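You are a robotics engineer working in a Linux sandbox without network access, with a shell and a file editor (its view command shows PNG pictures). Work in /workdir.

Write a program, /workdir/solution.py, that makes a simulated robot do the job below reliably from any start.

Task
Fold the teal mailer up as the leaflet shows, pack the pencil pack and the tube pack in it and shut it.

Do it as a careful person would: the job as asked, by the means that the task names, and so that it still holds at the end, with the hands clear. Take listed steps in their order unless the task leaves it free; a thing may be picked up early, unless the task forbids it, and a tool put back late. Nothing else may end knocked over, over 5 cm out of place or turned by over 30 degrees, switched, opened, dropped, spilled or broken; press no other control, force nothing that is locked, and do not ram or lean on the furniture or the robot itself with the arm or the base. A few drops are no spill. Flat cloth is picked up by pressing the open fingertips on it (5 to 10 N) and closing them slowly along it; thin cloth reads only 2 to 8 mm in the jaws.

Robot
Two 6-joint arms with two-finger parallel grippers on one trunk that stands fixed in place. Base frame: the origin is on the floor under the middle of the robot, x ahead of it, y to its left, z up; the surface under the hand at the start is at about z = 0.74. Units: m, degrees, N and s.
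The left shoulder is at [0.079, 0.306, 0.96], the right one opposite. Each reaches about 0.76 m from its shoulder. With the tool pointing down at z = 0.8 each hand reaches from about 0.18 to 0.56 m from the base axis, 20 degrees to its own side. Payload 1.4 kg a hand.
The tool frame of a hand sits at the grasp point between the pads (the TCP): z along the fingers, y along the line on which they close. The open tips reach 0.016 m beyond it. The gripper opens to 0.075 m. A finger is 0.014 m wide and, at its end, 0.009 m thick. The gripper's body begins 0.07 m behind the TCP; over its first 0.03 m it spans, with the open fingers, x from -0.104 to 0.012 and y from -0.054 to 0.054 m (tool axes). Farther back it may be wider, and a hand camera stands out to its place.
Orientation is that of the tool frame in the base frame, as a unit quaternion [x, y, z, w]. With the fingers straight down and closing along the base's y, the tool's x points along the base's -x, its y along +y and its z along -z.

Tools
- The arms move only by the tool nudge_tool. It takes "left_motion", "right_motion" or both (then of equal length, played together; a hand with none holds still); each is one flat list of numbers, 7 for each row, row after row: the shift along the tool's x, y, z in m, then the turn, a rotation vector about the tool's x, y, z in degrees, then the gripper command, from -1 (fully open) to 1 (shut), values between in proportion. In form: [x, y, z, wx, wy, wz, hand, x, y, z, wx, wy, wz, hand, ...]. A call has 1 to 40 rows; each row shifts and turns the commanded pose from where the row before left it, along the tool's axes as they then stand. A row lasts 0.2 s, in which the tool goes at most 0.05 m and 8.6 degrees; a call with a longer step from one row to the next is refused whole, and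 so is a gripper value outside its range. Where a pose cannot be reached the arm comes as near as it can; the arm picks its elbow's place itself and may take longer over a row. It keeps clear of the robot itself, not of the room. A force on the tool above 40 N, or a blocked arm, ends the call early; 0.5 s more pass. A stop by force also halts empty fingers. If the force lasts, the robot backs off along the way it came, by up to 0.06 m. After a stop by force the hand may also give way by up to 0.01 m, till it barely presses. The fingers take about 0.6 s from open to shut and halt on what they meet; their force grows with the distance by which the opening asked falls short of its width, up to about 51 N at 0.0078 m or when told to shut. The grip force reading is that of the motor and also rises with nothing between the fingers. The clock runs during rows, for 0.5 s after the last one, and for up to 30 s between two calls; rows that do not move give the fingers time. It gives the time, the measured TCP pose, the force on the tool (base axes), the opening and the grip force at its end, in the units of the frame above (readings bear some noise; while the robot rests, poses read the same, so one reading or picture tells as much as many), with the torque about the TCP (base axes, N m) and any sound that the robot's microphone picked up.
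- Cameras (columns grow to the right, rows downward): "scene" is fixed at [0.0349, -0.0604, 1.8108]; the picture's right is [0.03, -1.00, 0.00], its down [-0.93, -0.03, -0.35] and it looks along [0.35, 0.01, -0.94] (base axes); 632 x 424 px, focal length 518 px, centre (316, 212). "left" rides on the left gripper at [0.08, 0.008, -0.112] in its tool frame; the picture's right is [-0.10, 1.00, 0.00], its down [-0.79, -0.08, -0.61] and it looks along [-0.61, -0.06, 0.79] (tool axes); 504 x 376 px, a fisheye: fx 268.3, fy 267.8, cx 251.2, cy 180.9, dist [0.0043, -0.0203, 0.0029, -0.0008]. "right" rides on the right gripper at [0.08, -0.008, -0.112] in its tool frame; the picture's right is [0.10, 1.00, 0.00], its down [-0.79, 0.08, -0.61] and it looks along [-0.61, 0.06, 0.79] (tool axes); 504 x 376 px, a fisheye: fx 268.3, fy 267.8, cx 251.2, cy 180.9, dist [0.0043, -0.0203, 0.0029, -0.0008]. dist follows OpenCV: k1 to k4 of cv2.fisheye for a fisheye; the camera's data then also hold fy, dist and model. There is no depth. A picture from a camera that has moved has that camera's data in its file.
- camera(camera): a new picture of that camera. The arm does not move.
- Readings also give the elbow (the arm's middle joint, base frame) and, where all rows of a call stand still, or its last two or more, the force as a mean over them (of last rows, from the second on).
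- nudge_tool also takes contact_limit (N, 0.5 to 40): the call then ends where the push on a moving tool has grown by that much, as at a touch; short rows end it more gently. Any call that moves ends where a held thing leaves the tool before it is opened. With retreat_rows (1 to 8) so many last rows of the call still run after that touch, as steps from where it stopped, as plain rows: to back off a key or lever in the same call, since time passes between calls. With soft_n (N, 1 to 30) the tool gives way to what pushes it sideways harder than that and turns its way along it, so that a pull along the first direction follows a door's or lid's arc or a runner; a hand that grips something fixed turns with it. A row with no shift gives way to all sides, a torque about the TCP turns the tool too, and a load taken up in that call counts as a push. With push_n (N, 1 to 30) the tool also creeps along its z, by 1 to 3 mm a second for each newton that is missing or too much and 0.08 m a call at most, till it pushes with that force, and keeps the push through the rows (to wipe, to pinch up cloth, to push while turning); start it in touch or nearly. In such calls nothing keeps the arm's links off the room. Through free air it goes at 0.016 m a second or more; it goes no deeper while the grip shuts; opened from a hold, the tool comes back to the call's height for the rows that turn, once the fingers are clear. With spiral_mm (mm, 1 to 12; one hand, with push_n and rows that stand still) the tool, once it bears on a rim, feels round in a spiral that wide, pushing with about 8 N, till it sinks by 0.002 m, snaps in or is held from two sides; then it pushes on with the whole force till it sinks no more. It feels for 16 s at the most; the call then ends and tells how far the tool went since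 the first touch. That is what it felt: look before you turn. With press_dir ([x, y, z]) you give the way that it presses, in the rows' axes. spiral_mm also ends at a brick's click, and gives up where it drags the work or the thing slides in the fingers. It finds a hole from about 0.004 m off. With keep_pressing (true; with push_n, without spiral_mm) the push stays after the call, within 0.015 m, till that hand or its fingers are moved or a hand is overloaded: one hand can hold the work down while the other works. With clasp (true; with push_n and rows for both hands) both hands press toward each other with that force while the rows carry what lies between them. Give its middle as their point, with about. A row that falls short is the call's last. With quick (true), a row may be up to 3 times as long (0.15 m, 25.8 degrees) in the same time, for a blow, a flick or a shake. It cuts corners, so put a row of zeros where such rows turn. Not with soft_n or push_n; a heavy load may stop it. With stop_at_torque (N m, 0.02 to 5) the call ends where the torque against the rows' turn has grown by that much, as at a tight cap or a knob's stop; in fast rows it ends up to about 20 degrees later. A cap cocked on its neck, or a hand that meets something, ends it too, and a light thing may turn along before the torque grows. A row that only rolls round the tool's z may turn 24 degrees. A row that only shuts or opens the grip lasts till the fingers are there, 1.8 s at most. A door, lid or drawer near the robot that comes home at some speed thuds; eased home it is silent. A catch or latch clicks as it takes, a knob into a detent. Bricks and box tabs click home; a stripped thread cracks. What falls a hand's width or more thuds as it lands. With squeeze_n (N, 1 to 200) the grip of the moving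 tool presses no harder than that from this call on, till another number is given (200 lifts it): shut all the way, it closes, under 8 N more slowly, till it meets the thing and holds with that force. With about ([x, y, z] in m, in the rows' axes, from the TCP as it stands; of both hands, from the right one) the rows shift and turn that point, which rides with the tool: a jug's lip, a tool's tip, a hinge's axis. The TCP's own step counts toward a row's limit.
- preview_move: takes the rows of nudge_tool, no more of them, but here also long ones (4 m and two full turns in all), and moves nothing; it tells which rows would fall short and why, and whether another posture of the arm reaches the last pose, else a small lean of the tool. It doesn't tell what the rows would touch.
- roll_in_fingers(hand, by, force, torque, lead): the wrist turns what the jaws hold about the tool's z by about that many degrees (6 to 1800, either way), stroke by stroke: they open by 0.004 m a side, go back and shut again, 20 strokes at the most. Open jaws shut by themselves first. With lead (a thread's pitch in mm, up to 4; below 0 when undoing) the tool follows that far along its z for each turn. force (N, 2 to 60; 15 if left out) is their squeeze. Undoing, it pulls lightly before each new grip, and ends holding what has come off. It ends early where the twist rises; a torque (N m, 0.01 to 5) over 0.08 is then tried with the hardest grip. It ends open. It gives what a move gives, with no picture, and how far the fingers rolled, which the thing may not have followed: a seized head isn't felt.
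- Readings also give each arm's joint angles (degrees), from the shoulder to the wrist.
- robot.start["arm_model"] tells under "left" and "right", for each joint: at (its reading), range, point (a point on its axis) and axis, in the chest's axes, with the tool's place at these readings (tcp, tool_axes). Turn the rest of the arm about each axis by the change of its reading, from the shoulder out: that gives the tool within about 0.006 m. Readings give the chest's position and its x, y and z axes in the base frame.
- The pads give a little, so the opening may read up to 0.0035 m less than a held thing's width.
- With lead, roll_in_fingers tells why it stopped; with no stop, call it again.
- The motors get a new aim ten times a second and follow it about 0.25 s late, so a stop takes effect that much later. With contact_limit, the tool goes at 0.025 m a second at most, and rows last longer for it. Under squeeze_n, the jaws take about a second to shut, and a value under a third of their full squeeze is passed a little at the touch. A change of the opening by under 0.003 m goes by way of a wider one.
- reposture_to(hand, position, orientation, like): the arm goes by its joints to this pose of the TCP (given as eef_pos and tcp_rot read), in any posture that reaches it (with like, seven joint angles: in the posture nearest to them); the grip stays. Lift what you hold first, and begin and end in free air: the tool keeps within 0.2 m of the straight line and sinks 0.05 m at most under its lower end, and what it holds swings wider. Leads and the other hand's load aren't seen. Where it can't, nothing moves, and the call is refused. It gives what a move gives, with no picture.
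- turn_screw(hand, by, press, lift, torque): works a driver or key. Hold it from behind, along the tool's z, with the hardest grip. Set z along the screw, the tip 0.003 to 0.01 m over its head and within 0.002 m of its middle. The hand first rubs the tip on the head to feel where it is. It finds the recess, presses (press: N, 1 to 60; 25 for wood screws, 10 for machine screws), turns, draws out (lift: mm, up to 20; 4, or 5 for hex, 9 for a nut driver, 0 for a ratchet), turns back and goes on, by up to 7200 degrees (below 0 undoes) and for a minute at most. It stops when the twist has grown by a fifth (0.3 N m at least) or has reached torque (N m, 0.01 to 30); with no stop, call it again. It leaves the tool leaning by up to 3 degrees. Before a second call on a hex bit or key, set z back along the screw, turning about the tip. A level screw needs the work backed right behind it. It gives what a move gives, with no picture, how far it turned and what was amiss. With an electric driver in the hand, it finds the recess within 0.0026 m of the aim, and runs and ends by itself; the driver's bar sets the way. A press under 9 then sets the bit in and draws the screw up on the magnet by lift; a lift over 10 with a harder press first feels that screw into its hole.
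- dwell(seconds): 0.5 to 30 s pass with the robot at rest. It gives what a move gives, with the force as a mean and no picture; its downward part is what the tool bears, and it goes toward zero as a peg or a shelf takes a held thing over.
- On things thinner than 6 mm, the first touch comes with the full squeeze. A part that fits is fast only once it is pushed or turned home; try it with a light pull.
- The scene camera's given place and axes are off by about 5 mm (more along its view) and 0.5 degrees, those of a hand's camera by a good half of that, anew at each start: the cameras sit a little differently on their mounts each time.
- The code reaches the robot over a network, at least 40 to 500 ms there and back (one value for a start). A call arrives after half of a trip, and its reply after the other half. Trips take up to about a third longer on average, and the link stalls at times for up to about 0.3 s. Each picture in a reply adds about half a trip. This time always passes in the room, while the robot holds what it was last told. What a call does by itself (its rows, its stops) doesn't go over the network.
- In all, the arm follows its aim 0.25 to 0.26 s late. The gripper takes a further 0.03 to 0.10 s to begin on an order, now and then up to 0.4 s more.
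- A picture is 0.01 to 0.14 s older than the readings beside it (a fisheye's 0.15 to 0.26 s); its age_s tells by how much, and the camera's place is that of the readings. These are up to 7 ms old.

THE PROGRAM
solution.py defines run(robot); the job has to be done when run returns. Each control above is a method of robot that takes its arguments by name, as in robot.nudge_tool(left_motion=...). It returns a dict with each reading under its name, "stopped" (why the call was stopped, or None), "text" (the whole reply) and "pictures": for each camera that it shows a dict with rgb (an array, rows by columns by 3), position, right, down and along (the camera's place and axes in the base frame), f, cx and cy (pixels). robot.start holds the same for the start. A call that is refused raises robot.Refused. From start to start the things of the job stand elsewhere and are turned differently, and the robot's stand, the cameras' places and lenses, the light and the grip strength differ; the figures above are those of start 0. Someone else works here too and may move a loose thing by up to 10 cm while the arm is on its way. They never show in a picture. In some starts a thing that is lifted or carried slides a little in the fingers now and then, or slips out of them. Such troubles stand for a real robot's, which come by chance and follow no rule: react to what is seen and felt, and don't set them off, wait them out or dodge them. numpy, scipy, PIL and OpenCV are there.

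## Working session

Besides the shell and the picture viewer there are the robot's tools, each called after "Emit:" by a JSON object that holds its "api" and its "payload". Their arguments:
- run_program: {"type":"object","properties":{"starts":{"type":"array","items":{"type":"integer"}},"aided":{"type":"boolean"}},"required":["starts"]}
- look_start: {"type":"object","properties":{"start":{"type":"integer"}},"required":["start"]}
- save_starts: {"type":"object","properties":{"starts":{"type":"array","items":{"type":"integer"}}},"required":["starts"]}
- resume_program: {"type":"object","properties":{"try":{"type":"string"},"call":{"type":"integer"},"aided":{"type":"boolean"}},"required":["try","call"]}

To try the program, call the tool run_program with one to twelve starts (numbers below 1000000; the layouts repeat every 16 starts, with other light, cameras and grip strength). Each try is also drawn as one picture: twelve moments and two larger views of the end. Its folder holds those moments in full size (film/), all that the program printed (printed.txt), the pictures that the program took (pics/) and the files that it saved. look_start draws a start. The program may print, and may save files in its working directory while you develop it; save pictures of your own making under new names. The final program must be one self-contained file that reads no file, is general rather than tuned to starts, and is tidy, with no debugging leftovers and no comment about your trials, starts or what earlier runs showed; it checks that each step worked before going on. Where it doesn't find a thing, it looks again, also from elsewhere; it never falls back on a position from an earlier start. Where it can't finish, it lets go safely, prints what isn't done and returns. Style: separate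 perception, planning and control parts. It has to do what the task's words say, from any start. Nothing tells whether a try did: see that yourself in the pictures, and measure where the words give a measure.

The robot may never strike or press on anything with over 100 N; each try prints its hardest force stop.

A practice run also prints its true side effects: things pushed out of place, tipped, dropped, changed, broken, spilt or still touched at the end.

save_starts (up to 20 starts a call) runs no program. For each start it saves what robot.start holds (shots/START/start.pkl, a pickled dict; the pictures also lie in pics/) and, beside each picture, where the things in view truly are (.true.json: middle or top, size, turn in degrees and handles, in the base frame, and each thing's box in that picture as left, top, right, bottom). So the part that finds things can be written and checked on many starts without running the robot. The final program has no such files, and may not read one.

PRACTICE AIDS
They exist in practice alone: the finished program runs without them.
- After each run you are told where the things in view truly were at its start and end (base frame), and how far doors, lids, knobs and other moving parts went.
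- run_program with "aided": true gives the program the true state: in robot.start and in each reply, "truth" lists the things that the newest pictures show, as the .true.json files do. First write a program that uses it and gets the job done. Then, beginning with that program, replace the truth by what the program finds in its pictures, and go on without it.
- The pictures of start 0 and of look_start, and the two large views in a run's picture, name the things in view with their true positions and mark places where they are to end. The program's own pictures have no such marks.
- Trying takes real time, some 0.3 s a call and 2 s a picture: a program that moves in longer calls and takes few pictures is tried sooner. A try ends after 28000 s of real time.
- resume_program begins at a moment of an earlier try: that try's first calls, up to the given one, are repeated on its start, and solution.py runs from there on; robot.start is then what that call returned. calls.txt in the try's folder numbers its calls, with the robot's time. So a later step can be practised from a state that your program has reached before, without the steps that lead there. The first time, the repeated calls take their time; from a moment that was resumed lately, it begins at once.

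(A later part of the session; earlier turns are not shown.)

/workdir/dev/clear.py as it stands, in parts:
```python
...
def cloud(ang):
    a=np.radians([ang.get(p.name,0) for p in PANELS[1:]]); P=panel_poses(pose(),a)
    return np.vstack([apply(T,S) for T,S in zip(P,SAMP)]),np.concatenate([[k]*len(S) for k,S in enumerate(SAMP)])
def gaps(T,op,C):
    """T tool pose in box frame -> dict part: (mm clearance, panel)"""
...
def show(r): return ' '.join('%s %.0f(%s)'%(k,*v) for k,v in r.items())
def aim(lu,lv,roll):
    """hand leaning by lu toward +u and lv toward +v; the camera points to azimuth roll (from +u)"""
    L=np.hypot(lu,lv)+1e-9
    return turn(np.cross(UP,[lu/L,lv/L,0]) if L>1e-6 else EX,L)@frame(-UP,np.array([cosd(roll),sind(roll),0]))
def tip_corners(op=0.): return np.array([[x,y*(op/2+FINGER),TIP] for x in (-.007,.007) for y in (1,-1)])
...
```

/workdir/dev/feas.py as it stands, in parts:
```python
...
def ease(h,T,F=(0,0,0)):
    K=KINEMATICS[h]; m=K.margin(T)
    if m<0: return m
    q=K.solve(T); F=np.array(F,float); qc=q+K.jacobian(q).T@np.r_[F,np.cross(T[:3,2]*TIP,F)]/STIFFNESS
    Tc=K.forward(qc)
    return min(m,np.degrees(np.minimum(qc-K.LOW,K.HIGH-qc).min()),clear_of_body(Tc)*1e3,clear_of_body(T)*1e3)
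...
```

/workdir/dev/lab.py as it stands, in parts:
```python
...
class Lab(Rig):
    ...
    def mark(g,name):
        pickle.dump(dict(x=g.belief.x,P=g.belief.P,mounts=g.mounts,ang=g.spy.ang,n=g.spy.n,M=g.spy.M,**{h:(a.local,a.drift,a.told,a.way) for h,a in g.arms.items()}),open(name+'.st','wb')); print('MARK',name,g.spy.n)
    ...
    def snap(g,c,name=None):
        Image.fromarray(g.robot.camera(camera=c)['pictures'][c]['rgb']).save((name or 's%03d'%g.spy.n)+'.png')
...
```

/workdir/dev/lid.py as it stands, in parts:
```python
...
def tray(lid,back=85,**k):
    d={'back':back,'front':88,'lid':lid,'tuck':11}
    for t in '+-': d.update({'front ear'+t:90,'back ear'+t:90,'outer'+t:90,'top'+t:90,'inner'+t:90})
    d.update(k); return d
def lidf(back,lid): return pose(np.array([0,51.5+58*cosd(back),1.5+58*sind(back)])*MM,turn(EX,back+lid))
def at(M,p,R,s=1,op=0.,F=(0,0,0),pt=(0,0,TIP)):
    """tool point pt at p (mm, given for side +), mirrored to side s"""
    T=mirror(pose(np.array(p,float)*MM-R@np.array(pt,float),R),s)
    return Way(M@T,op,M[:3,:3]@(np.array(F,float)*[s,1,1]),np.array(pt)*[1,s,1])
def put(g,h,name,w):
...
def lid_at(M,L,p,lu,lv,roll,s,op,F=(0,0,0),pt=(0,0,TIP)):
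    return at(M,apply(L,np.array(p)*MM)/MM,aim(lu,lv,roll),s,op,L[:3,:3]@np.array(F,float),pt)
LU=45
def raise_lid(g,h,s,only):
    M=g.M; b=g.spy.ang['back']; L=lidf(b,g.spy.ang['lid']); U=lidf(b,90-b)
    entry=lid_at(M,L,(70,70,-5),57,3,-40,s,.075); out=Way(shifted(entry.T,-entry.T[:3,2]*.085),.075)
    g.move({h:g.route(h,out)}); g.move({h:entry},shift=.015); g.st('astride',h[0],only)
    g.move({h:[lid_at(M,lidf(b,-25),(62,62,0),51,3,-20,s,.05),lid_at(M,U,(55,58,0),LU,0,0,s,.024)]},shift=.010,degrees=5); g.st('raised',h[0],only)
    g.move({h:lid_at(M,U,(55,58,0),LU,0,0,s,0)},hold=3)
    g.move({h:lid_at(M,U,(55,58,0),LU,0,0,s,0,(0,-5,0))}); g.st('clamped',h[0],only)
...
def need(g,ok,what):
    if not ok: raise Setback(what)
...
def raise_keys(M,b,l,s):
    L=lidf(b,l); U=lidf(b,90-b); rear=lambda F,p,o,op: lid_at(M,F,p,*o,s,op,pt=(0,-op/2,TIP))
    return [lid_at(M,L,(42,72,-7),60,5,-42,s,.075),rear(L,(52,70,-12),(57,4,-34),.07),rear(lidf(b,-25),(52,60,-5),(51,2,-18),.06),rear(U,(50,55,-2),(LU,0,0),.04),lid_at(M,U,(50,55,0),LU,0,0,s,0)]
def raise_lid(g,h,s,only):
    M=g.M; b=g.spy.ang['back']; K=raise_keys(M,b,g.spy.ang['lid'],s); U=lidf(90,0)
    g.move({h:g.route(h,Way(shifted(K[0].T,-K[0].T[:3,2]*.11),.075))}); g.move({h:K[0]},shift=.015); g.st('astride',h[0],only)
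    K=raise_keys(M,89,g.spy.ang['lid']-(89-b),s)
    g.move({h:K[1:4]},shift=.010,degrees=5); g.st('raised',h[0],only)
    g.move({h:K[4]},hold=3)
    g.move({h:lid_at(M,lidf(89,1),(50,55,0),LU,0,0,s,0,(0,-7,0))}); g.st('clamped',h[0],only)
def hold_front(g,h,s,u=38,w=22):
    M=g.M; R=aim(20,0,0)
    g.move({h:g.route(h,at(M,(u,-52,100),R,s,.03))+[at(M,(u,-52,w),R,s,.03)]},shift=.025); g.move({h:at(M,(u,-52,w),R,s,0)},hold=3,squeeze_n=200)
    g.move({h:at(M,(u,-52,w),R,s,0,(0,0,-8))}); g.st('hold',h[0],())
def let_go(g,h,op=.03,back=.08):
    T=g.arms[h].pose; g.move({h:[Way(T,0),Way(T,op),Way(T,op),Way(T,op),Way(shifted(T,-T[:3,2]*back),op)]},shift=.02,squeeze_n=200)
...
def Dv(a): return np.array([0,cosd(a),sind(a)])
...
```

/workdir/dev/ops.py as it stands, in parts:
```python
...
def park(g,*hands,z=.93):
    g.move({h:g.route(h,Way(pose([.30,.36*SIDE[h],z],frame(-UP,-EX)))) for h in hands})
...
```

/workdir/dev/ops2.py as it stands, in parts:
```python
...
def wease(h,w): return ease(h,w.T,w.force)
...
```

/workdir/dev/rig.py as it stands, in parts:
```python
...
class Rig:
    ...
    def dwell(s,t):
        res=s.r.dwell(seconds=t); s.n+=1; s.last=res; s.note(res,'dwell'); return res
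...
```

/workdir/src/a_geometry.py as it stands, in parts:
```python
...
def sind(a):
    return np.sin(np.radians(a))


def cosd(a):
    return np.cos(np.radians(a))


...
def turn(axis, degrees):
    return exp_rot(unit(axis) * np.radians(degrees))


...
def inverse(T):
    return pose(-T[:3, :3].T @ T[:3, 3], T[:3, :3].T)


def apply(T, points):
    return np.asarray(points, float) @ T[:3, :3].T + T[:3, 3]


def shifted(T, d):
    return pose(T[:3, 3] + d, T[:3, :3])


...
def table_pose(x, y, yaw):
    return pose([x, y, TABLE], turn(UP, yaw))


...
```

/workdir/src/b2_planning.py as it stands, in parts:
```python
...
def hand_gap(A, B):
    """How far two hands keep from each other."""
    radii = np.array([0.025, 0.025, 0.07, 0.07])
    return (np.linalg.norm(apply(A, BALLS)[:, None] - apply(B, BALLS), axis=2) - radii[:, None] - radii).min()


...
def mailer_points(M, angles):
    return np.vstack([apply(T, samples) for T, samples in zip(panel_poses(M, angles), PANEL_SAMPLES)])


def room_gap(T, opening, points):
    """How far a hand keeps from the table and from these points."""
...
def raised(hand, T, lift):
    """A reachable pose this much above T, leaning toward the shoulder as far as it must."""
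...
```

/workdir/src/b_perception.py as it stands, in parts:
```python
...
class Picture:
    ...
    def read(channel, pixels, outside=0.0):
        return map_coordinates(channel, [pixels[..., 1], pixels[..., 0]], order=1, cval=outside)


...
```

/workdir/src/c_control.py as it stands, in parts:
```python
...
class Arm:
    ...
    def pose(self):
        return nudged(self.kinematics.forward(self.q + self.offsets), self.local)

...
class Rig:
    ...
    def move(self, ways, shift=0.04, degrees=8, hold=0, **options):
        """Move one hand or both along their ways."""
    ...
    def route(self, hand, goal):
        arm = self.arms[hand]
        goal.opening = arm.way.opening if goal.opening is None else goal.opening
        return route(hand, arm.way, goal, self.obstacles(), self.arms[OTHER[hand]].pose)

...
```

```bash
cd /workdir; cat > tmp/t_steer.py <<'EOF'
import sys; sys.path.insert(0,'/workdir/dev')
from lid import *
def only(C,names):
    m=np.isin(C[1],[INDEX[n] for n in names]); return C[0][m],C[1][m]
Y=(-105,-90,-75,-60,-45)
print('camera-up clamp, yaw',Y)
for x,y in ((.40,0),(.36,0),(.40,-.06),(.40,.06)):
 for lu in (35,45,60):
    L=lambda M,u=52:lid_at(M,lidf(91,0),(u,53,1.5),lu,0,180,-1,0.007,(0,-7,0))
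    g=min((v for t in range(0,120,10) for v in gaps(L(pose()).T,.007,only(cloud(tray(0,90,tuck=t)),['tuck'])).values()))
    print(x,y,lu,'ease',[int(min(ease('left',L(m,u).T,L(m).force) for u in (52,115))) for m in [table_pose(x,y,a) for a in Y]],'tuck gap %.0f %s'%g,show(gaps(L(pose()).T,.007,only(cloud(tray(0,90)),['outer-','top-','inner-','back']))))
C=cloud(tray(10,90,tuck=114,**{'wing+':97,'wing-':97}))
for yaw in (-75,-60,-45):
  Ms=[table_pose(.40,0,yaw),table_pose(.37,0,yaw+6),table_pose(.42,0,yaw-6)]
  for u in (0,25):
    res=[]
    for lu in (0,15,30,45,60):
      for lv in (8,16,24,32,42):
        for roll in range(-180,180,20):
            R=aim(lu,lv,roll); c=(tip_corners()-[0,0,TIP])@R.T/MM
            W=lambda M: at(M,(u,53-c[:,1].min(),42),R,-1,0,(0,-4,0))
            e=min(ease('left',W(m).T,W(m).force) for m in Ms)
            if e<8: continue
            G=gaps(W(pose()).T,0,C); res.append((min(e,1.5*G['body'][0],1.5*G['cam'][0],G['finger'][0]*10),e,lu,lv,roll,show(G)))
    for r in sorted(res)[::-1][:3]: print(yaw,u,'%.0f e%.0f'%r[:2],*r[2:])
EOF
python tmp/t_steer.py
```

```text
camera-up clamp, yaw (-105, -90, -75, -60, -45)
0.4 0 35 ease [25, 9, -9, -28, -48] tuck gap -2 tuck tip 35(back) finger 50(top-) body 107(outer-) cam 135(outer-)
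0.4 0 45 ease [23, 10, -10, -29, -49] tuck gap 4 tuck tip 33(back) finger 43(top-) body 96(outer-) cam 129(top-)
0.4 0 60 ease [16, 8, -16, -36, -52] tuck gap 13 tuck tip 33(back) finger 30(top-) body 65(table) cam 115(outer-)
0.36 0 35 ease [24, 7, -11, -31, -52] tuck gap -2 tuck tip 35(back) finger 50(top-) body 107(outer-) cam 135(outer-)
0.36 0 45 ease [27, 8, -12, -32, -52] tuck gap 4 tuck tip 33(back) finger 43(top-) body 96(outer-) cam 129(top-)
0.36 0 60 ease [25, 6, -18, -38, -54] tuck gap 13 tuck tip 33(back) finger 30(top-) body 65(table) cam 115(outer-)
0.4 -0.06 35 ease [18, 0, -18, -37, -56] tuck gap -2 tuck tip 35(back) finger 50(top-) body 107(outer-) cam 135(outer-)
0.4 -0.06 45 ease [19, 0, -20, -38, -57] tuck gap 4 tuck tip 33(back) finger 43(top-) body 96(outer-) cam 129(top-)
0.4 -0.06 60 ease [21, -5, -27, -43, -58] tuck gap 13 tuck tip 33(back) finger 30(top-) body 65(table) cam 115(outer-)
0.4 0.06 35 ease [19, 19, 1, -17, -37] tuck gap -2 tuck tip 35(back) finger 50(top-) body 107(outer-) cam 135(outer-)
0.4 0.06 45 ease [15, 22, 2, -18, -39] tuck gap 4 tuck tip 33(back) finger 43(top-) body 96(outer-) cam 129(top-)
0.4 0.06 60 ease [3, 25, -1, -24, -43] tuck gap 13 tuck tip 33(back) finger 30(top-) body 65(table) cam 115(outer-)
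-75 0 22 e22 60 24 -60 tip 0(back) finger 4(lid) body 18(lid) cam 29(wing-)
-75 0 19 e26 60 16 -80 tip 1(back) finger 2(back) body 13(outer-) cam 18(wing-)
-75 0 18 e23 60 24 -80 tip 1(back) finger 2(back) body 12(table) cam 17(wing-)
-75 25 26 e35 45 16 -80 tip 1(back) finger 3(back) body 19(wing-) cam 17(wing-)
-75 25 23 e23 60 24 -60 tip 0(back) finger 4(back) body 17(wing-) cam 40(lid)
-75 25 21 e25 60 16 -80 tip 0(back) finger 2(back) body 17(lid) cam 32(lid)
-60 0 27 e31 45 32 -60 tip 1(back) finger 4(back) body 27(lid) cam 18(lid)
-60 0 26 e31 45 32 -40 tip 2(back) finger 5(back) body 18(lid) cam 26(wing-)
-60 0 25 e25 60 24 -60 tip 0(back) finger 4(lid) body 18(lid) cam 29(wing-)
-60 25 31 e31 45 32 -60 tip 0(back) finger 4(back) body 27(lid) cam 33(wing-)
-60 25 28 e36 45 24 -80 tip 1(back) finger 4(back) body 24(wing-) cam 19(lid)
-60 25 27 e31 45 32 -40 tip 2(back) finger 5(back) body 18(lid) cam 40(lid)
-45 0 32 e34 30 42 20 tip 1(back) finger 6(lid) body 21(wing-) cam 28(table)
-45 0 30 e42 30 32 -40 tip 1(back) finger 5(lid) body 20(lid) cam 20(lid)
-45 0 30 e30 30 42 -60 tip 1(back) finger 5(back) body 23(table) cam 22(lid)
-45 25 34 e34 30 42 0 tip 2(back) finger 6(back) body 23(lid) cam 46(table)
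-45 25 33 e33 45 32 -60 tip 0(back) finger 4(back) body 27(lid) cam 33(wing-)
-45 25 32 e34 30 42 20 tip 0(back) finger 6(back) body 22(wing-) cam 28(table)
```

```bash
cd /workdir; cat >> dev/lid.py <<'EOF'
def on_lid(M,phi,p,lu,roll,s,op=0.,F=(0,0,0),back=90):
    """tip at p in the lid's frame (u, along, inward); the hand turns with the lid"""
    L=lidf(back,90+phi-back)
    return at(M,apply(L,np.array(p)*MM)/MM,turn(EX,phi)@aim(lu,0,roll),s,op,L[:3,:3]@np.array(F,float))
def wing_key(M,s,th,lu,roll,rho=35,a=58,push=1.,behind=13):
    u,n=77+rho*cosd(th)+1.5*sind(th),rho*sind(th)-1.5*cosd(th)
    pad=n-8*np.clip((105-th)/30,0,1); rear=min(pad,-behind)
    F=push*1.7*(.4*max(th,0)+12)/rho*np.array([-sind(th),0,cosd(th)])*(th>0)
    return on_lid(M,0,(u+7*cosd(lu),a-7*sind(lu),(pad+rear)/2),lu,roll,s,(pad-rear)*MM,F)
def roll_wing(g,h,s,only,lu=45,roll=0):
    M=g.M; K=lambda *a,**k: wing_key(M,s,a[0],lu,roll,*a[1:],**k)
    k=K(-20); g.move({h:g.route(h,Way(shifted(k.T,-k.T[:3,2]*.06),0))+[k]},shift=.02); g.st('behind',h[0],only)
    g.move({h:[K(t,r) for t,r in ((5,34),(25,36),(45,39),(65,39))]},shift=.008); g.st('w65',h[0],only)
    g.move({h:[K(t) for t in (85,105,125)]},shift=.008); g.st('w125','lr',only)
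    g.move({h:[K(140,behind=10),on_lid(M,0,(52,53,1.5),lu,roll,s)]},shift=.008,hold=3); g.st('flat',h[0],only)
    need(g,g.spy.ang['wing'+'+-'[s<0]]>150,'wing')
    g.move({h:on_lid(M,0,(52,53,1.5),lu,roll,s,0,(0,-7,0))})
def leave_wing(g,h,s,only,lu=45,roll=0):
    M=g.M; K=lambda t: wing_key(M,s,t,lu,roll,push=0)
    g.move({h:[on_lid(M,0,(52,53,1.5),lu,roll,s)]+[K(t) for t in (140,120,95,75)]+[Way(shifted(K(75).T,M[:3,:3]@[s*.05,0,.04]))]},shift=.012,squeeze_n=200); g.st('left',h[0],only)
def tuck_key(M,phi,t,lv,s=1,push=1.,r=38,u=10,lu=42,off=0,roll=0):
    """closed tip on the tuck's outer face; phi: lid from upright"""
    HT=np.array([u,51.5,59.5])+99.5*Dv(90+phi); a=90+phi+t; n=Dv(a-90); R=aim(lu,lv,roll)
    c=(tip_corners()-[0,0,TIP])@R.T/MM; k=(c@n).argmin(); p=HT+r*Dv(a)+n*(1.5+off-c[k]@n)
    return at(M,p,R,s,0,-n*push*2.7*(.4*max(t,0)+12)/r*(t>0))
EOF
cat > tmp/t_steer.py <<'EOF'
import sys; sys.path.insert(0,'/workdir/dev')
from lid import *
def only(C,names):
    m=np.isin(C[1],[INDEX[n] for n in names]); return C[0][m],C[1][m]
O=pose()
for P in ((.40,0,-103),(.40,.05,-95),(.38,.03,-100),(.38,.0,-108)):
  M=table_pose(*P); print(P)
  print(' L wing',[int(wease('left',wing_key(M,-1,t,60,180))) for t in (-20,25,65,105,140)],' R wing',[int(wease('right',wing_key(M,1,t,45,0))) for t in (-20,25,65,105,140)],' R raise',[int(wease('right',k)) for k in raise_keys(M,88,-42,1)])
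  print(' L close',[int(wease('left',on_lid(M,p,(52,53,1.5),60,180,-1))) for p in (0,20,40,60,70)],int(wease('left',on_lid(M,70,(110,85,1.5),60,180,-1))),' R',[int(wease('right',tuck_key(M,*k))) for k in ((0,-15,4),(0,65,0),(0,112,-8),(30,114,-14),(66,112,-22))])
for phi,t,lv in ((0,-15,4),(0,25,4),(0,65,0),(0,112,-8),(20,114,-12),(40,114,-17),(50,114,-20),(60,114,-22),(66,112,-22),(70,108,-22)):
    k=tuck_key(O,phi,t,lv,r=38-phi/12); C=cloud(tray(phi,90,tuck=max(t,10),**{'wing+':97,'wing-':172})); L=on_lid(O,phi,(52,53,1.5),60,180,-1,.007)
    print(phi,t,'gap %.0f'%(hand_gap(k.T,L.T)*1e3),show(gaps(k.T,0,C)),'| L',show(gaps(L.T,.007,only(C,['tuck','top-','outer-','inner-','front','back']))))
EOF
python tmp/t_steer.py
```

```text
(0.4, 0, -103)
 L wing [17, 20, 26, 27, 27]  R wing [48, 47, 48, 50, 52]  R raise [33, 37, 45, 53, 52]
 L close [28, 27, 26, 25, 16] 16  R [42, 54, 62, 48, 36]
(0.4, 0.05, -95)
 L wing [25, 27, 28, 27, 27]  R wing [47, 47, 47, 49, 51]  R raise [32, 36, 44, 52, 51]
 L close [28, 27, 26, 26, 7] 15  R [33, 48, 64, 57, 44]
(0.38, 0.03, -100)
 L wing [23, 25, 29, 27, 27]  R wing [48, 48, 49, 51, 53]  R raise [33, 38, 46, 54, 53]
 L close [28, 27, 25, 24, 9] 14  R [43, 55, 63, 49, 38]
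(0.38, 0.0, -108)
 L wing [8, 12, 18, 27, 27]  R wing [50, 48, 48, 50, 54]  R raise [35, 40, 48, 53, 56]
 L close [28, 26, 24, 21, 21] 12  R [50, 59, 56, 44, 34]
0 -15 gap 62 tip 14(tuck) finger 12(tuck) body 43(tuck) cam 71(tuck) | L tip 22(tuck) finger 22(tuck) body 35(tuck) cam 56(tuck)
0 25 gap 64 tip 2(tuck) finger 3(tuck) body 48(tuck) cam 76(tuck) | L tip 22(tuck) finger 22(tuck) body 36(tuck) cam 57(tuck)
0 65 gap 57 tip 3(tuck) finger 5(tuck) body 51(tuck) cam 79(tuck) | L tip 22(tuck) finger 22(tuck) body 39(tuck) cam 67(tuck)
0 112 gap 42 tip 2(tuck) finger 7(tuck) body 40(lid) cam 68(lid) | L tip 13(tuck) finger 13(tuck) body 45(tuck) cam 73(tuck)
20 114 gap 41 tip 3(tuck) finger 7(tuck) body 33(lid) cam 61(lid) | L tip 12(tuck) finger 12(tuck) body 45(tuck) cam 73(tuck)
40 114 gap 41 tip 3(tuck) finger 6(tuck) body 28(lid) cam 56(lid) | L tip 12(tuck) finger 12(tuck) body 28(table) cam 73(tuck)
50 114 gap 40 tip 3(tuck) finger 6(tuck) body 26(lid) cam 54(lid) | L tip 12(tuck) finger 9(top-) body 21(table) cam 68(outer-)
60 114 gap 40 tip 3(tuck) finger 5(tuck) body 24(lid) cam 52(lid) | L tip 12(tuck) finger 3(top-) body 14(table) cam 62(outer-)
66 112 gap 40 tip 0(front) finger 4(tuck) body 23(lid) cam 51(lid) | L tip 9(top-) finger 0(top-) body 11(table) cam 60(outer-)
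70 108 gap 41 tip -2(front) finger 2(front) body 23(lid) cam 51(lid) | L tip 5(top-) finger -2(top-) body 9(table) cam 59(outer-)
```

```bash
cd /workdir; cat runs/063_start11/solution.py; cat runs/063_start11/printed.txt | cut -c1-260; cat runs/064_start11/solution.py;  cat runs/064_start11/printed.txt | cut -c1-260
```

```text
import sys; sys.path.insert(0,'/workdir/dev')
from lid import *
def job(g):
    only=('lid','wing','tuck'); g.st('start',''); need(g,not g.spy.tilt and abs(g.M[1,3])<.03,'replay')
    hold_front(g,'left',-1); raise_lid(g,'right',1,only); g.mark('raised')
    let_go(g,'left')
    roll_wing(g,'left',-1,only); g.mark('wing1')
    let_go(g,'right',.024,.11); g.st('unclamped','lr',only)
    roll_wing(g,'right',1,only); leave_wing(g,'right',1,only); g.mark('wing2'); g.snap('scene')
def run(robot): lab(robot,job,'/workdir/runs/062_start11/packed.st')
157 start t349 [406 5 -92] back=83 back ear+=89* back ear-=89 front=87 front ear+=89 front ear-=89 inner+=106 inner-=104 lid=-46 outer+=90 outer-=90 top+=74 top-=75 tuck=11*
160 hold t355 [406 5 -93]  |L[-38 -53 20] e[-1 -0 -2] F[0 1 11] w2 g51
162 astride t361 [406 5 -93] lid=-46 tuck=11 wing+=1 wing-=0* |R[41 119 97] e[-1 -1 -0] F[-0 -1 1] w75 g0
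163 raised t364 [406 5 -93]tilt1 lid=-9 tuck=12 wing+=2 wing-=0* |R[51 60 113] e[1 6 -1] F[2 2 0] w40 g1
165 clamped t366 [406 5 -93] lid=-1 tuck=2 wing+=0 wing-=0* |R[53 50 109] e[3 -2 -6] F[1 -1 6] w2 g51
MARK raised 165
167 behind t376 [406 5 -93] lid=-1 tuck=2 wing+=0 wing-=0 |L[-113 88 109] e[1 1 0] F[0 1 1] w0 g36
168 w65 t378 [404 4 -92] lid=-2 tuck=1 wing+=1 wing-=12 |L[-102 75 112] e[-4 10 0] F[-4 4 -1] w35 g0
169 w125 t381 [407 -2 -93] lid=-2 tuck=2 wing+=1 wing-=14 |L[-100 80 116] e[-30 23 3] F[-10 -2 2] w42 g0 |R[52 49 109] e[9 -2 -6] F[6 -1 9] w2 g51
170 flat t382 [408 -4 -94] lid=-3 tuck=2 wing+=0 wing-=1 |L[-85 72 115] e[-24 11 3] F[-8 -1 3] w0 g35
SETBACK wing
170 end t382 [408 -4 -94] back=91 back ear+=90 back ear-=90 front=90* front ear+=89* front ear-=90* inner+=105 inner-=105 lid=-3 outer+=90 outer-=90* top+=74 top-=74 tuck=2 |L[-85 72 115] e[-24 11 3] F[-8 -1 3] w0 g35 |R[53 50 109] e[12 -0 -6] F[5 -2 9] w2 g51
import sys; sys.path.insert(0,'/workdir/dev')
from lid import *
def job(g):
    only=('lid','wing','tuck'); g.st('start',''); need(g,not g.spy.tilt and abs(g.M[1,3])<.03,'replay')
    let_go(g,'left')
    roll_wing(g,'left',-1,only); g.mark('wing1')
    let_go(g,'right',.024,.11); g.st('unclamped','lr',only)
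    roll_wing(g,'right',1,only); leave_wing(g,'right',1,only); g.mark('wing2'); g.snap('scene')
def run(robot): lab(robot,job,'/workdir/runs/063_start11/raised.st')
165 start t366 [406 5 -93] back=83* back ear+=90* back ear-=90 front=90 front ear+=90* front ear-=90 inner+=105 inner-=105 lid=-2 outer+=90 outer-=90 top+=74 top-=74 tuck=2
167 behind t375 [406 5 -93] lid=-2 tuck=2 wing+=0 wing-=0 |L[-114 73 113] e[0 1 1] F[-1 2 1] w0 g35
168 w65 t376 [403 4 -91] lid=-2 tuck=1 wing+=1 wing-=58 |L[-101 55 111] e[-1 4 -2] F[-2 4 -0] w39 g0
169 w125 t379 [405 5 -92] lid=-2 tuck=2 wing+=0 wing-=137 |L[-60 54 114] e[2 8 1] F[-2 -1 -1] w42 g0 |R[54 49 109] e[3 -3 -6] F[1 0 8] w2 g51
170 flat t381 [405 4 -92] lid=-1 tuck=1 wing+=1 wing-=172 |L[-54 49 113] e[-2 -2 1] F[-2 -1 1] w4 g51
MARK wing1 171
172 unclamped t385 [405 3 -92] lid=-2 tuck=4 wing+=1 wing-=172 |L[-56 48 111] e[-3 -3 -1] F[-2 -2 9] w4 g51 |R[128 49 186] e[-1 -1 -2] F[1 -0 -1] w24 g0
173 behind t388 [405 3 -91] lid=-2 tuck=4 wing+=1 wing-=172 |R[114 71 111] e[-2 0 -1] F[1 -0 1] w0 g37
174 w65 t390 [404 3 -92] lid=-2 tuck=4 wing+=64 wing-=172 |R[101 54 112] e[2 8 -1] F[1 3 0] w40 g0
175 w125 t393 [405 3 -91] lid=-2 tuck=4 wing+=137 wing-=172 |L[-55 49 111] e[-2 -4 -1] F[-2 0 8] w3 g51 |R[57 50 116] e[-7 8 4] F[1 -3 1] w43 g0
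176 flat t394 [408 3 -92] lid=-0 tuck=3 wing+=172 wing-=172 |R[53 46 116] e[1 -1 3] F[4 -1 1] w4 g51
178 left t399 [409 3 -92] lid=-1 tuck=4 wing+=97 wing-=172 |R[141 43 150] e[-1 1 -2] F[-0 -1 -1] w39 g0
MARK wing2 178
```

```bash
cd /workdir; cat >> dev/lid.py <<'EOF'
CL=(60,60,1.5); LH=(62,180)
def roll_wing(g,h,s,only,lu=45,roll=0,end=(52,53,1.5),a=58):
    M=g.M; K=lambda *x,**k: wing_key(M,s,x[0],lu,roll,*x[1:],a=a,**k)
    k=K(-20); g.move({h:g.route(h,Way(shifted(k.T,-k.T[:3,2]*.06),0))+[k]},shift=.02); g.st('behind',h[0],only)
    g.move({h:[K(t,r) for t,r in ((5,34),(25,36),(45,39),(65,39))]},shift=.008); g.st('w65',h[0],only)
    g.move({h:[K(t) for t in (85,105,125)]},shift=.008); g.st('w125','lr',only)
    g.move({h:[K(140,30,behind=10),on_lid(M,0,end,lu,roll,s)]},shift=.008,hold=3); g.st('flat',h[0],only)
    need(g,g.spy.ang['wing'+'+-'[s<0]]>150,'wing')
    g.move({h:on_lid(M,0,end,lu,roll,s,0,(0,-7,0))})
def carry(g,h,M1):
    held=inverse(g.M)@g.arms[h].way.T
    g.move({h:[Way(g.M@held,0),Way(M1@held,0)]},shift=.012,degrees=4); g.move({h:Way(M1@held,0,-UP*8)}); g.st('carried',h[0],())
def close_lid(g,h,s,only):
    o=OTHER[h]; M=g.M; k=tuck_key(M,0,-15,4,s,u=0); H=lambda phi,op=0.,p=CL,F=(0,0,0): on_lid(M,phi,p,*LH,-s,op,F)
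    g.move({h:g.route(h,Way(shifted(k.T,UP*.035),0))+[k]},shift=.02); g.st('behind',h[0],only)
    g.move({h:[tuck_key(M,0,t,lv,s,u=0) for t,lv in ((5,4),(25,4),(45,3),(65,0),(85,-3),(100,-6),(114,-8))]},shift=.008); g.st('swept','lr',only); g.mark('swept')
    need(g,g.spy.ang['tuck']>95,'tuck')
    def both(phi,t,lv):
        k=tuck_key(M,phi,t,lv,s,u=0,r=38-phi/8); w=H(phi); F=-k.force*[1,1,1]; w.force=F+M[:3,:3]@(Dv(180+phi)*3*(.4*phi+12)/60)-UP*2; return k,w
    for keys in ([(p,114,-8-p/4) for p in (5,10,15,20,25,30)],[(p,114,-8-p/4) for p in (35,40,45,50,55)],[(60,114,-22),(64,113,-22)],[(68,111,-22),(71,109,-22)]):
        K=[both(*k) for k in keys]; g.move({h:[k[0] for k in K],o:[k[1] for k in K]},shift=.02); g.st('steer %d'%keys[-1][0],'lr',only)
    g.mark('in'); g.snap('scene')
    g.move({h:[tuck_key(M,71,100,-22,s,0,u=0,r=28),tuck_key(M,71,100,-22,s,0,u=0,off=12,r=22),at(M,(0,-64,120),aim(35,-15,0),s)],o:H(71,F=(0,0,2))},shift=.012); g.st('released','lr',only)
    R=aim(30,-10,0)
    g.move({h:[at(M,(0,-30,112),R,s),at(M,(0,-32,93),R,s,F=(0,0,-2))]},shift=.008); g.st('on top','lr',only)
    g.move({o:[H(71,.008),H(71,.008),H(71,.012,(75,68,0)),H(71,.012,(125,95,-4))]},shift=.01); g.st('out','lr',only); g.mark('out')
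    g.move({h:[at(M,(0,-34,80),R,s,F=(0,0,-3)),at(M,(0,-36,65),R,s,F=(0,0,-5))]},shift=.006); g.st('pressed','r',only)
    g.move({h:at(M,(0,-36,130),R,s)},shift=.02); g.st('off','',only)
EOF
cat > solution.py <<'EOF'
import sys; sys.path.insert(0,'/workdir/dev')
from lid import *
def job(g):
    only=('lid','wing','tuck'); g.st('start',''); need(g,not g.spy.tilt and abs(g.M[1,3])<.03,'replay')
    hold_front(g,'left',-1); carry(g,'left',table_pose(.40,.025,-100)); raise_lid(g,'right',1,only); g.mark('raised')
    let_go(g,'left')
    roll_wing(g,'left',-1,only,*LH,CL,62); g.mark('wing1')
    let_go(g,'right',.024,.11); g.st('unclamped','lr',only)
    roll_wing(g,'right',1,only); leave_wing(g,'right',1,only); g.mark('wing2')
    close_lid(g,'right',1,only)
    park(g,'left','right'); g.robot.dwell(seconds=5); g.snap('scene'); g.st('end','')
def run(robot): lab(robot,job,'/workdir/runs/062_start11/packed.st')
EOF
cat > tmp/t_steer.py <<'EOF'
import sys; sys.path.insert(0,'/workdir/dev')
from lid import *
M=table_pose(.40,.025,-100)
print([int(wease('left',on_lid(M,p,CL,*LH,-1,0,(0,-4,2)))) for p in (0,20,40,60,71)],int(wease('left',on_lid(M,71,(125,95,-4),*LH,-1))),wease('left',at(M,(38,-52,22),aim(20,0,0),-1,0,(0,0,-8))))
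k=wing_key(M,-1,-20,*LH,a=62); print(ease('left',shifted(k.T,-k.T[:3,2]*.06)))
EOF
python tmp/t_steer.py
```

```text
[26, 24, 23, 21, 13] 10 54.187928991155694
-2.3170846248790413
```

Emit:
{"api": "resume_program", "payload": {"try": "062_start11", "call": 157, "aided": true}}

```text
start 11: the program ran to its end; ended at 372 s after 11 calls; force stops 0; side effects: mailer lid is still touched; mailer flap is still touched; mailer right dust is still touched; picture: runs/066_start11/film.png
truly, at the start (base frame, m): teal mailer middle [0.42, -0.096, 0.741], turned -115.0 degrees; pencil pack middle [0.562, 0.269, 0.748], turned -137.0 degrees; teal mailer inside top [0.424, -0.098, 0.743], turned -115.0 degrees; tube pack middle [0.618, -0.369, 0.748], turned 166.0 degrees; teal mailer right inner wall middle [0.343, -0.26, 0.741], turned to -0.0 degrees (shut 90.0, open 0.0); teal mailer right wall top middle [0.356, -0.232, 0.741], turned to -0.0 degrees (shut 90.0, open 0.0); teal mailer right outer wall middle [0.37, -0.202, 0.741], turned to -0.0 degrees (shut 90.0, open 0.0); teal mailer right back ear middle [0.446, -0.227, 0.741], turned to 0.0 degrees (shut 90.0, open 0.0); teal mailer right front ear middle [0.303, -0.159, 0.741], turned to -0.0 degrees (shut 90.0, open 0.0); teal mailer right lid wing middle [0.523, -0.253, 0.741], turned to 0.0 degrees (shut 90.0, open 0.0)
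truly, at the end (base frame, m): teal mailer middle [0.397, 0.025, 0.741], turned -100.0 degrees; pencil pack middle [0.397, 0.038, 0.768], turned 80.0 degrees; teal mailer inside top [0.401, 0.024, 0.743], turned -100.0 degrees; tube pack middle [0.394, 0.023, 0.751], turned -100.0 degrees; teal mailer right lid wing middle [0.432, -0.081, 0.85], turned to -0.0 degrees (shut 90.0, open 0.0); teal mailer lid middle [0.449, 0.016, 0.849], turned to 0.6 degrees (shut 90.0, open 0.0); teal mailer left wall top middle [0.412, 0.109, 0.8], turned to 74.2 degrees (shut 90.0, open 0.0); teal mailer left front ear middle [0.383, 0.114, 0.769], turned to 89.5 degrees (shut 90.0, open 0.0); teal mailer right wall top middle [0.382, -0.059, 0.801], turned to 73.8 degrees (shut 90.0, open 0.0); teal mailer left inner wall middle [0.411, 0.105, 0.773], turned to 104.8 degrees (shut 90.0, open 0.0); teal mailer tuck flap middle [0.449, 0.016, 0.925], turned to 2.1 degrees (shut 90.0, open 0.0); teal mailer left outer wall middle [0.412, 0.112, 0.771], turned to 89.7 degrees (shut 90.0, open 0.0); teal mailer right inner wall middle [0.383, -0.055, 0.773], turned to 105.2 degrees (shut 90.0, open 0.0); teal mailer right outer wall middle [0.381, -0.062, 0.771], turned to 89.7 degrees (shut 90.0, open 0.0); teal mailer left lid wing middle [0.466, 0.112, 0.85], turned to 0.2 degrees (shut 90.0, open 0.0); teal mailer front wall middle [0.346, 0.034, 0.77], turned to 90.1 degrees (shut 90.0, open 0.0)
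truly, parts that move: teal mailer right inner wall turns from 90 (shut) to 0 (open) degrees: -0 at the start, -0 to 105.5 on the way, 105.2 at the end; teal mailer right wall top turns from 90 (shut) to 0 (open) degrees: -0 at the start, -0 to 73.8 on the way, 73.8 at the end; teal mailer right outer wall turns from 90 (shut) to 0 (open) degrees: -0 at the start, -0 to 89.8 on the way, 89.7 at the end; teal mailer right back ear turns from 90 (shut) to 0 (open) degrees: 0 at the start, 0 to 0 on the way, 0 at the end; teal mailer right front ear turns from 90 (shut) to 0 (open) degrees: -0 at the start, -0 to -0 on the way, -0 at the end; teal mailer right lid wing turns from 90 (shut) to 0 (open) degrees: 0 at the start, -0.1 to 2.2 on the way, -0 at the end; teal mailer left wall top turns from 90 (shut) to 0 (open) degrees: 74.9 at the start, 74.2 to 74.9 on the way, 74.2 at the end; teal mailer front wall turns from 90 (shut) to 0 (open) degrees: 86.7 at the start, 86.7 to 91.3 on the way, 90.1 at the end
157 start t349 [406 5 -92] back=83 back ear+=89* back ear-=89 front=87 front ear+=90* front ear-=89 inner+=106 inner-=104 lid=-46 outer+=90 outer-=90 top+=74 top-=75 tuck=11*
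160 hold t355 [405 5 -93]  |L[-38 -53 18] e[-1 -1 -4] F[-0 -1 11] w2 g51
162 carried t358 [398 25 -100]  |L[-39 -53 19] e[-2 -3 -3] F[1 1 4] w2 g51
164 astride t363 [397 25 -100] lid=-46 tuck=11 wing+=1 wing-=0* |R[41 119 96] e[-1 -2 -1] F[-0 -3 -0] w75 g0
165 raised t366 [397 25 -100]tilt1 lid=-10 tuck=12 wing+=2 wing-=0* |R[50 61 114] e[0 6 -0] F[-0 1 -1] w40 g0
167 clamped t369 [397 25 -100] lid=1 tuck=2 wing+=-0 wing-=0* |R[54 52 110] e[4 -1 -4] F[-0 -0 7] w2 g51
MARK raised 167
SETBACK the left hand cannot reach [0.5   0.189 0.891]
168 end t372 [397 25 -100] back=83* back ear+=89* back ear-=90* front=90 front ear+=90* front ear-=90 inner+=105 inner-=105 outer+=90 outer-=90 top+=74 top-=74 tuck=2 |L[-67 -52 94] e[-0 -0 -1] F[2 1 -1] w30 g0 |R[53 52 110] e[3 -2 -5] F[2 -1 7] w2 g51
```

```bash
cd /workdir; python - <<'EOF'
import re
s=open('dev/lid.py').read()
i=s.rindex("k=K(-20); g.move({h:g.route(h,Way(shifted(k.T,-k.T[:3,2]*.06),0))+[k]},shift=.02)")
s=s[:i]+s[i:].replace("Way(shifted(k.T,-k.T[:3,2]*.06),0)","Way(shifted(k.T,-k.T[:3,2]*.015+UP*.04),0)",1)
open('dev/lid.py','w').write(s)
EOF
cat > solution.py <<'EOF'
import sys; sys.path.insert(0,'/workdir/dev')
from lid import *
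def job(g):
    only=('lid','wing','tuck'); g.st('start',''); need(g,not g.spy.tilt and abs(g.M[1,3])<.04,'replay')
    let_go(g,'left')
    roll_wing(g,'left',-1,only,*LH,CL,62); g.mark('wing1')
    let_go(g,'right',.024,.11); g.st('unclamped','lr',only)
    roll_wing(g,'right',1,only); leave_wing(g,'right',1,only); g.mark('wing2')
    close_lid(g,'right',1,only)
    park(g,'left','right'); g.robot.dwell(seconds=5); g.snap('scene'); g.st('end','')
def run(robot): lab(robot,job,'/workdir/runs/066_start11/raised.st')
EOF
cat > tmp/t_steer.py <<'EOF'
import sys; sys.path.insert(0,'/workdir/dev')
from lid import *
M=table_pose(.397,.025,-100)
k=wing_key(M,-1,-20,*LH,a=62); print(ease('left',shifted(k.T,-k.T[:3,2]*.015+UP*.04)),ease('left',k.T))
C=mailer_points(M,np.radians([tray(0,90).get(p.name,0) for p in PANELS[1:]]))
w=route('left',at(M,(67,-52,94),aim(20,0,0),-1,.03),Way(shifted(k.T,-k.T[:3,2]*.015+UP*.04),0),C,lid_at(M,lidf(89,1),(50,55,0),LU,0,0,1,0).T); print(len(w),min(room_gap(x.T,x.opening,C) for x in w))
EOF
python tmp/t_steer.py
```

```text
7.80141296757184 18.472545377381767
32 0.01585008801571931
```

Emit:
{"api": "resume_program", "payload": {"try": "066_start11", "call": 167, "aided": true}}

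```text
start 11: the program ran to its end; ended at 444 s after 29 calls; force stops 0; side effects: none; picture: runs/067_start11/film.png
truly, at the start (base frame, m): teal mailer middle [0.42, -0.096, 0.741], turned -115.0 degrees; pencil pack middle [0.562, 0.269, 0.748], turned -137.0 degrees; teal mailer inside top [0.424, -0.098, 0.743], turned -115.0 degrees; tube pack middle [0.618, -0.369, 0.748], turned 166.0 degrees; teal mailer right inner wall middle [0.343, -0.26, 0.741], turned to -0.0 degrees (shut 90.0, open 0.0); teal mailer right wall top middle [0.356, -0.232, 0.741], turned to -0.0 degrees (shut 90.0, open 0.0); teal mailer right outer wall middle [0.37, -0.202, 0.741], turned to -0.0 degrees (shut 90.0, open 0.0); teal mailer right back ear middle [0.446, -0.227, 0.741], turned to 0.0 degrees (shut 90.0, open 0.0); teal mailer right front ear middle [0.303, -0.159, 0.741], turned to -0.0 degrees (shut 90.0, open 0.0); teal mailer right lid wing middle [0.523, -0.253, 0.741], turned to 0.0 degrees (shut 90.0, open 0.0)
truly, at the end (base frame, m): teal mailer middle [0.399, 0.038, 0.741], turned -90.0 degrees; pencil pack middle [0.397, 0.056, 0.768], turned 95.0 degrees; teal mailer inside top [0.403, 0.038, 0.743], turned -90.0 degrees; tube pack middle [0.395, 0.034, 0.751], turned -90.0 degrees; teal mailer left wall top middle [0.398, 0.123, 0.801], turned to 73.3 degrees (shut 90.0, open 0.0); teal mailer left lid wing middle [0.403, 0.11, 0.826], turned to 103.4 degrees (shut 90.0, open 0.0); teal mailer left front ear middle [0.365, 0.123, 0.772], turned to 89.7 degrees (shut 90.0, open 0.0); teal mailer left outer wall middle [0.398, 0.126, 0.771], turned to 89.7 degrees (shut 90.0, open 0.0); teal mailer left inner wall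 middle [0.398, 0.119, 0.773], turned to 105.7 degrees (shut 90.0, open 0.0); teal mailer left back ear middle [0.427, 0.123, 0.769], turned to 89.5 degrees (shut 90.0, open 0.0); teal mailer tuck flap middle [0.365, 0.038, 0.871], turned to 67.4 degrees (shut 90.0, open 0.0); teal mailer right wall top middle [0.399, -0.047, 0.8], turned to 74.3 degrees (shut 90.0, open 0.0); teal mailer right lid wing middle [0.404, -0.036, 0.826], turned to 96.8 degrees (shut 90.0, open 0.0); teal mailer right front ear middle [0.366, -0.047, 0.772], turned to 89.8 degrees (shut 90.0, open 0.0); teal mailer lid middle [0.42, 0.038, 0.839], turned to 38.1 degrees (shut 90.0, open 0.0); teal mailer right outer wall middle [0.399, -0.05, 0.771], turned to 89.7 degrees (shut 90.0, open 0.0)
truly, parts that move: teal mailer right inner wall turns from 90 (shut) to 0 (open) degrees: -0 at the start, -0 to 105.5 on the way, 104.7 at the end; teal mailer right wall top turns from 90 (shut) to 0 (open) degrees: -0 at the start, -0 to 74.3 on the way, 74.3 at the end; teal mailer right outer wall turns from 90 (shut) to 0 (open) degrees: -0 at the start, -0 to 89.8 on the way, 89.7 at the end; teal mailer right back ear turns from 90 (shut) to 0 (open) degrees: 0 at the start, 0 to 0 on the way, 0 at the end; teal mailer right front ear turns from 90 (shut) to 0 (open) degrees: -0 at the start, -0 to 89.8 on the way, 89.8 at the end; teal mailer right lid wing turns from 90 (shut) to 0 (open) degrees: 0 at the start, -0.1 to 172 on the way, 96.8 at the end; teal mailer left wall top turns from 90 (shut) to 0 (open) degrees: 74.9 at the start, 73.3 to 74.9 on the way, 73.3 at the end; teal mailer front wall turns from 90 (shut) to 0 (open) degrees: 86.7 at the start, 81.6 to 91.3 on the way,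 81.6 at the end
11] e[-1 -4 -9] F[2 -2 1] w3 g51
MARK wing1 174
175 unclamped t392 [396 26 -99] lid=-2 tuck=11 wing+=0 wing-=172 |L[-60 47 107] e[-2 -5 -13] F[-0 -1 4] w3 g50 |R[130 50 188] e[-1 -0 -1] F[-0 1 -1] w24 g0
176 behind t395 [396 26 -99] lid=-2 tuck=11 wing+=0 wing-=172 |R[112 73 110] e[-2 -0 -2] F[1 2 1] w0 g36
177 w65 t397 [393 28 -101] lid=-2 tuck=11 wing+=58 wing-=172 |R[101 57 111] e[2 6 -2] F[2 4 -1] w39 g0
178 w125 t399 [396 27 -99] lid=-3 tuck=11 wing+=140 wing-=172 |L[-60 47 107] e[-3 -5 -13] F[0 -0 4] w3 g51 |R[57 51 115] e[-7 8 3] F[2 -2 -0] w43 g0
179 flat t401 [397 28 -99] lid=-1 tuck=3 wing+=172 wing-=172 |R[55 47 115] e[1 -2 3] F[5 -2 2] w4 g51
181 left t406 [398 28 -99] lid=-2 tuck=11 wing+=97 wing-=172 |R[142 44 151] e[-1 -1 -1] F[-1 -0 -0] w38 g0
MARK wing2 181
182 behind t412 [398 28 -99] lid=-2 tuck=11 wing+=97 wing-=172 |R[-2 69 192] e[-2 -2 -1] F[-1 3 1] w0 g39
183 swept t416 [398 28 -99] lid=-1 tuck=103 wing+=97 wing-=172 |L[-60 46 107] e[-4 -4 -13] F[-0 -0 5] w3 g51 |R[1 26 162] e[1 12 11] F[3 -0 6] w0 g39
MARK swept 183
184 steer 30 t418 [403 32 -94] lid=29 tuck=104 wing+=97 wing-=172 |L[-57 23 103] e[-4 3 -7] F[-0 4 -1] w3 g51 |R[1 -17 140] e[-1 14 17] F[3 -4 5] w0 g39
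185 steer 55 t420 [406 35 -94] lid=57 tuck=119 wing+=97 wing-=172 |L[-57 5 84] e[-5 6 -9] F[0 6 -0] w3 g51 |R[0 -42 100] e[-3 11 12] F[2 -6 7] w0 g39
186 steer 64 t421 [407 36 -93] lid=64 tuck=119 wing+=97 wing-=172 |L[-56 1 77] e[-5 6 -7] F[-2 7 2] w3 g51 |R[-1 -47 86] e[-4 11 12] F[2 -7 5] w0 g40
187 steer 71 t422 [407 36 -93]tilt1 lid=68 tuck=119 wing+=97 wing-=172 |L[-58 -2 73] e[-6 6 -4] F[-2 6 6] w3 g51 |R[-4 -48 77] e[-7 13 14] F[2 -5 5] w0 g39
MARK in 187
189 released t425 [403 33 -94]tilt3 lid=66 tuck=98 wing+=97 wing-=172 |L[-61 0 77] e[-6 5 -1] F[-1 2 4] w3 g51 |R[-2 -68 119] e[-2 0 -1] F[0 1 -1] w0 g39
190 on top t427 [403 34 -94]tilt2 lid=68 tuck=98 wing+=97 wing-=172 |L[-60 1 75] e[-6 6 -3] F[-0 1 3] w3 g51 |R[2 -37 104] e[-1 -1 11] F[3 -2 9] w0 g40
191 out t430 [404 42 -91] lid=72 tuck=97 wing+=97 wing-=128 |L[-115 -25 93] e[0 0 -1] F[-0 0 -1] w12 g0 |R[5 -39 97] e[-4 -1 4] F[-1 1 3] w0 g40
MARK out 191
192 pressed t432 [405 42 -90] lid=78 tuck=95 wing+=97 wing-=120 |R[4 -43 85] e[-4 0 20] F[5 -5 21] w0 g40
193 off t433 [399 38 -90] lid=48 tuck=69 wing+=97 wing-=104
196 end t444 [399 38 -90] back=91* back ear+=89* back ear-=90 front=82 front ear+=90* front ear-=90 inner+=105* inner-=106 lid=38 outer+=90 outer-=90 top+=74 top-=73 tuck=67 wing+=97 wing-=103
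```

```bash
cd /workdir
python - <<'EOF'
s=open('dev/lid.py').read()
i=s.rindex("g.move({h:on_lid(M,0,end,lu,roll,s,0,(0,-7,0))})")
s=s[:i]+s[i:].replace("(0,-7,0)","(0,-2.5,0)",1)
s=s.replace("""    g.move({h:at(M,(0,-36,130),R,s)},shift=.02); g.st('off','',only)
""","""    g.move({h:at(M,(0,-36,62),R,s,F=(0,0,-7))},shift=.003); g.st('pressed','r',('lid','wing','tuck','front')); g.mark('pressed'); g.snap('scene')
    g.move({h:[at(M,(0,-36,66),R,s),at(M,(0,-36,80),R,s),at(M,(0,-36,130),R,s)]},shift=.006); g.st('off','',('lid','wing','tuck','front'))
""")
open('dev/lid.py','w').write(s)
EOF
cat > solution.py <<'EOF'
import sys; sys.path.insert(0,'/workdir/dev')
from lid import *
def job(g):
    only=('lid','wing','tuck'); g.st('start',''); need(g,not g.spy.tilt and abs(g.M[1,3])<.04,'replay')
    put(g,'left','pencil pack',.003); park(g,'left'); put(g,'right','tube pack',.020); park(g,'right'); g.mark('packed')
    for n in ('pencil pack','tube pack'): print(n,f0(apply(inverse(g.M),g.spy.things[n]['centre'])*1e3))
    hold_front(g,'left',-1); carry(g,'left',table_pose(.395,.025,-100)); raise_lid(g,'right',1,only); g.mark('raised')
    let_go(g,'left')
    roll_wing(g,'left',-1,only,*LH,CL,62); g.mark('wing1')
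    let_go(g,'right',.024,.11); g.st('unclamped','lr',only)
    roll_wing(g,'right',1,only); leave_wing(g,'right',1,only); g.mark('wing2')
    close_lid(g,'right',1,only)
    park(g,'left','right'); g.robot.dwell(seconds=5); g.snap('scene'); g.st('end','')
def run(robot): lab(robot,job,'/workdir/runs/062_start11/tray.st')
EOF
cat runs/062_start11/solution.py; grep -n "MARK\|put\|set\|gripped" runs/062_start11/printed.txt | cut -c1-200; sed -n 1,30p runs/067_start11/printed.txt | cut -c1-200 | head -8
```

```text
import sys; sys.path.insert(0,'/workdir/dev')
from lid import *
def job(g):
    t=pickle.load(open('/workdir/runs/060_start11/log.pkl','rb'))['log'][-1]['things']
    for k,v in t.items(): g.spy.things.setdefault(k,v)
    g.robot.dwell(seconds=.5)
    s=1; h,o='right','left'; M=g.M
    seat(g,o,-1,('top-','inner-','back'))
    T=g.arms[h].pose; g.move({h:[Way(T,0),Way(T,.03)]},hold=2); g.move({h:Way(shifted(T,-T[:3,2]*.08))},shift=.02)
    for wall in ('front','back'): ear_stroke3(g,h,wall,s,('ear+','back','top-'))
    g.mark('ears')
    roll_side(g,h,s,('outer+','top','inner+')); g.mark('side'); need(g,g.spy.ang['top+']>72,'top')
    g.move({k:[Way(g.arms[k].pose,0),Way(g.arms[k].pose,.028)] for k in HANDS},hold=2,squeeze_n=200); g.st('open','lr')
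    g.move({k:Way(shifted(g.arms[k].pose,UP*.08)) for k in HANDS},shift=.015); park(g,'left','right'); g.mark('tray')
    packs_and_wings(g)
def run(robot): lab(robot,job,'/workdir/runs/058_start11/side.st')
14:MARK ears 124
23:MARK side 137
25:MARK tray 140
26:put tube pack margin 9 b -25
27:143 gripped t313 [405 5 -92]  |R[365 226 7] e[-1 0 -3] F[1 1 2] w37 g24
28:146 set t322 [405 5 -92]  |R[2 -4 10] e[2 -6 -3] F[-0 -2 7] w37 g24
29:put pencil pack margin 20 b -10
30:152 gripped t337 [405 5 -92]  |L[-268 147 6] e[1 -1 -3] F[-0 1 1] w38 g24
31:155 set t346 [405 5 -92]  |L[-1 -3 26] e[-1 -5 -2] F[1 0 10] w38 g24
32:MARK packed 157
37:MARK raised 163
42:MARK wing1 169
49:MARK wing2 175
167 start t369 [397 25 -100] back=83* back ear+=89* back ear-=90 front=90 front ear+=90* front ear-=90 inner+=105 inner-=105 outer+=90 outer-=90 top+=74 top-=74 tuck=2
170 behind t383 [397 25 -100] lid=1 tuck=2 wing+=0 wing-=0 |L[-112 73 115] e[0 -0 -0] F[-2 1 -0] w0 g39
171 w65 t384 [394 25 -98] lid=-2 tuck=1 wing+=1 wing-=47 |L[-99 50 111] e[-2 -1 -5] F[-2 3 -1] w39 g0
172 w125 t386 [396 25 -100] lid=-2 tuck=2 wing+=-0 wing-=121 |L[-61 44 111] e[1 -0 -4] F[-3 1 -1] w42 g0 |R[53 51 110] e[3 -4 -4] F[1 -1 8] w2 g51
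173 flat t388 [396 26 -99] lid=-2 tuck=2 wing+=0 wing-=172 |L[-59 48 111] e[-1 -4 -9] F[2 -2 1] w3 g51
MARK wing1 174
175 unclamped t392 [396 26 -99] lid=-2 tuck=11 wing+=0 wing-=172 |L[-60 47 107] e[-2 -5 -13] F[-0 -1 4] w3 g50 |R[130 50 188] e[-1 -0 -1] F[-0 1 -1] w24 g0
176 behind t395 [396 26 -99] lid=-2 tuck=11 wing+=0 wing-=172 |R[112 73 110] e[-2 -0 -2] F[1 2 1] w0 g36
```

```bash
cd /workdir; python - <<'EOF'
s=open('solution.py').read()
s=s.replace("def job(g):\n","""def job(g):
    t=pickle.load(open('/workdir/runs/060_start11/log.pkl','rb'))['log'][-1]['things']
    for k,v in t.items(): g.spy.things.setdefault(k,v)
""")
open('solution.py','w').write(s)
EOF
```

```text
(no output)
```

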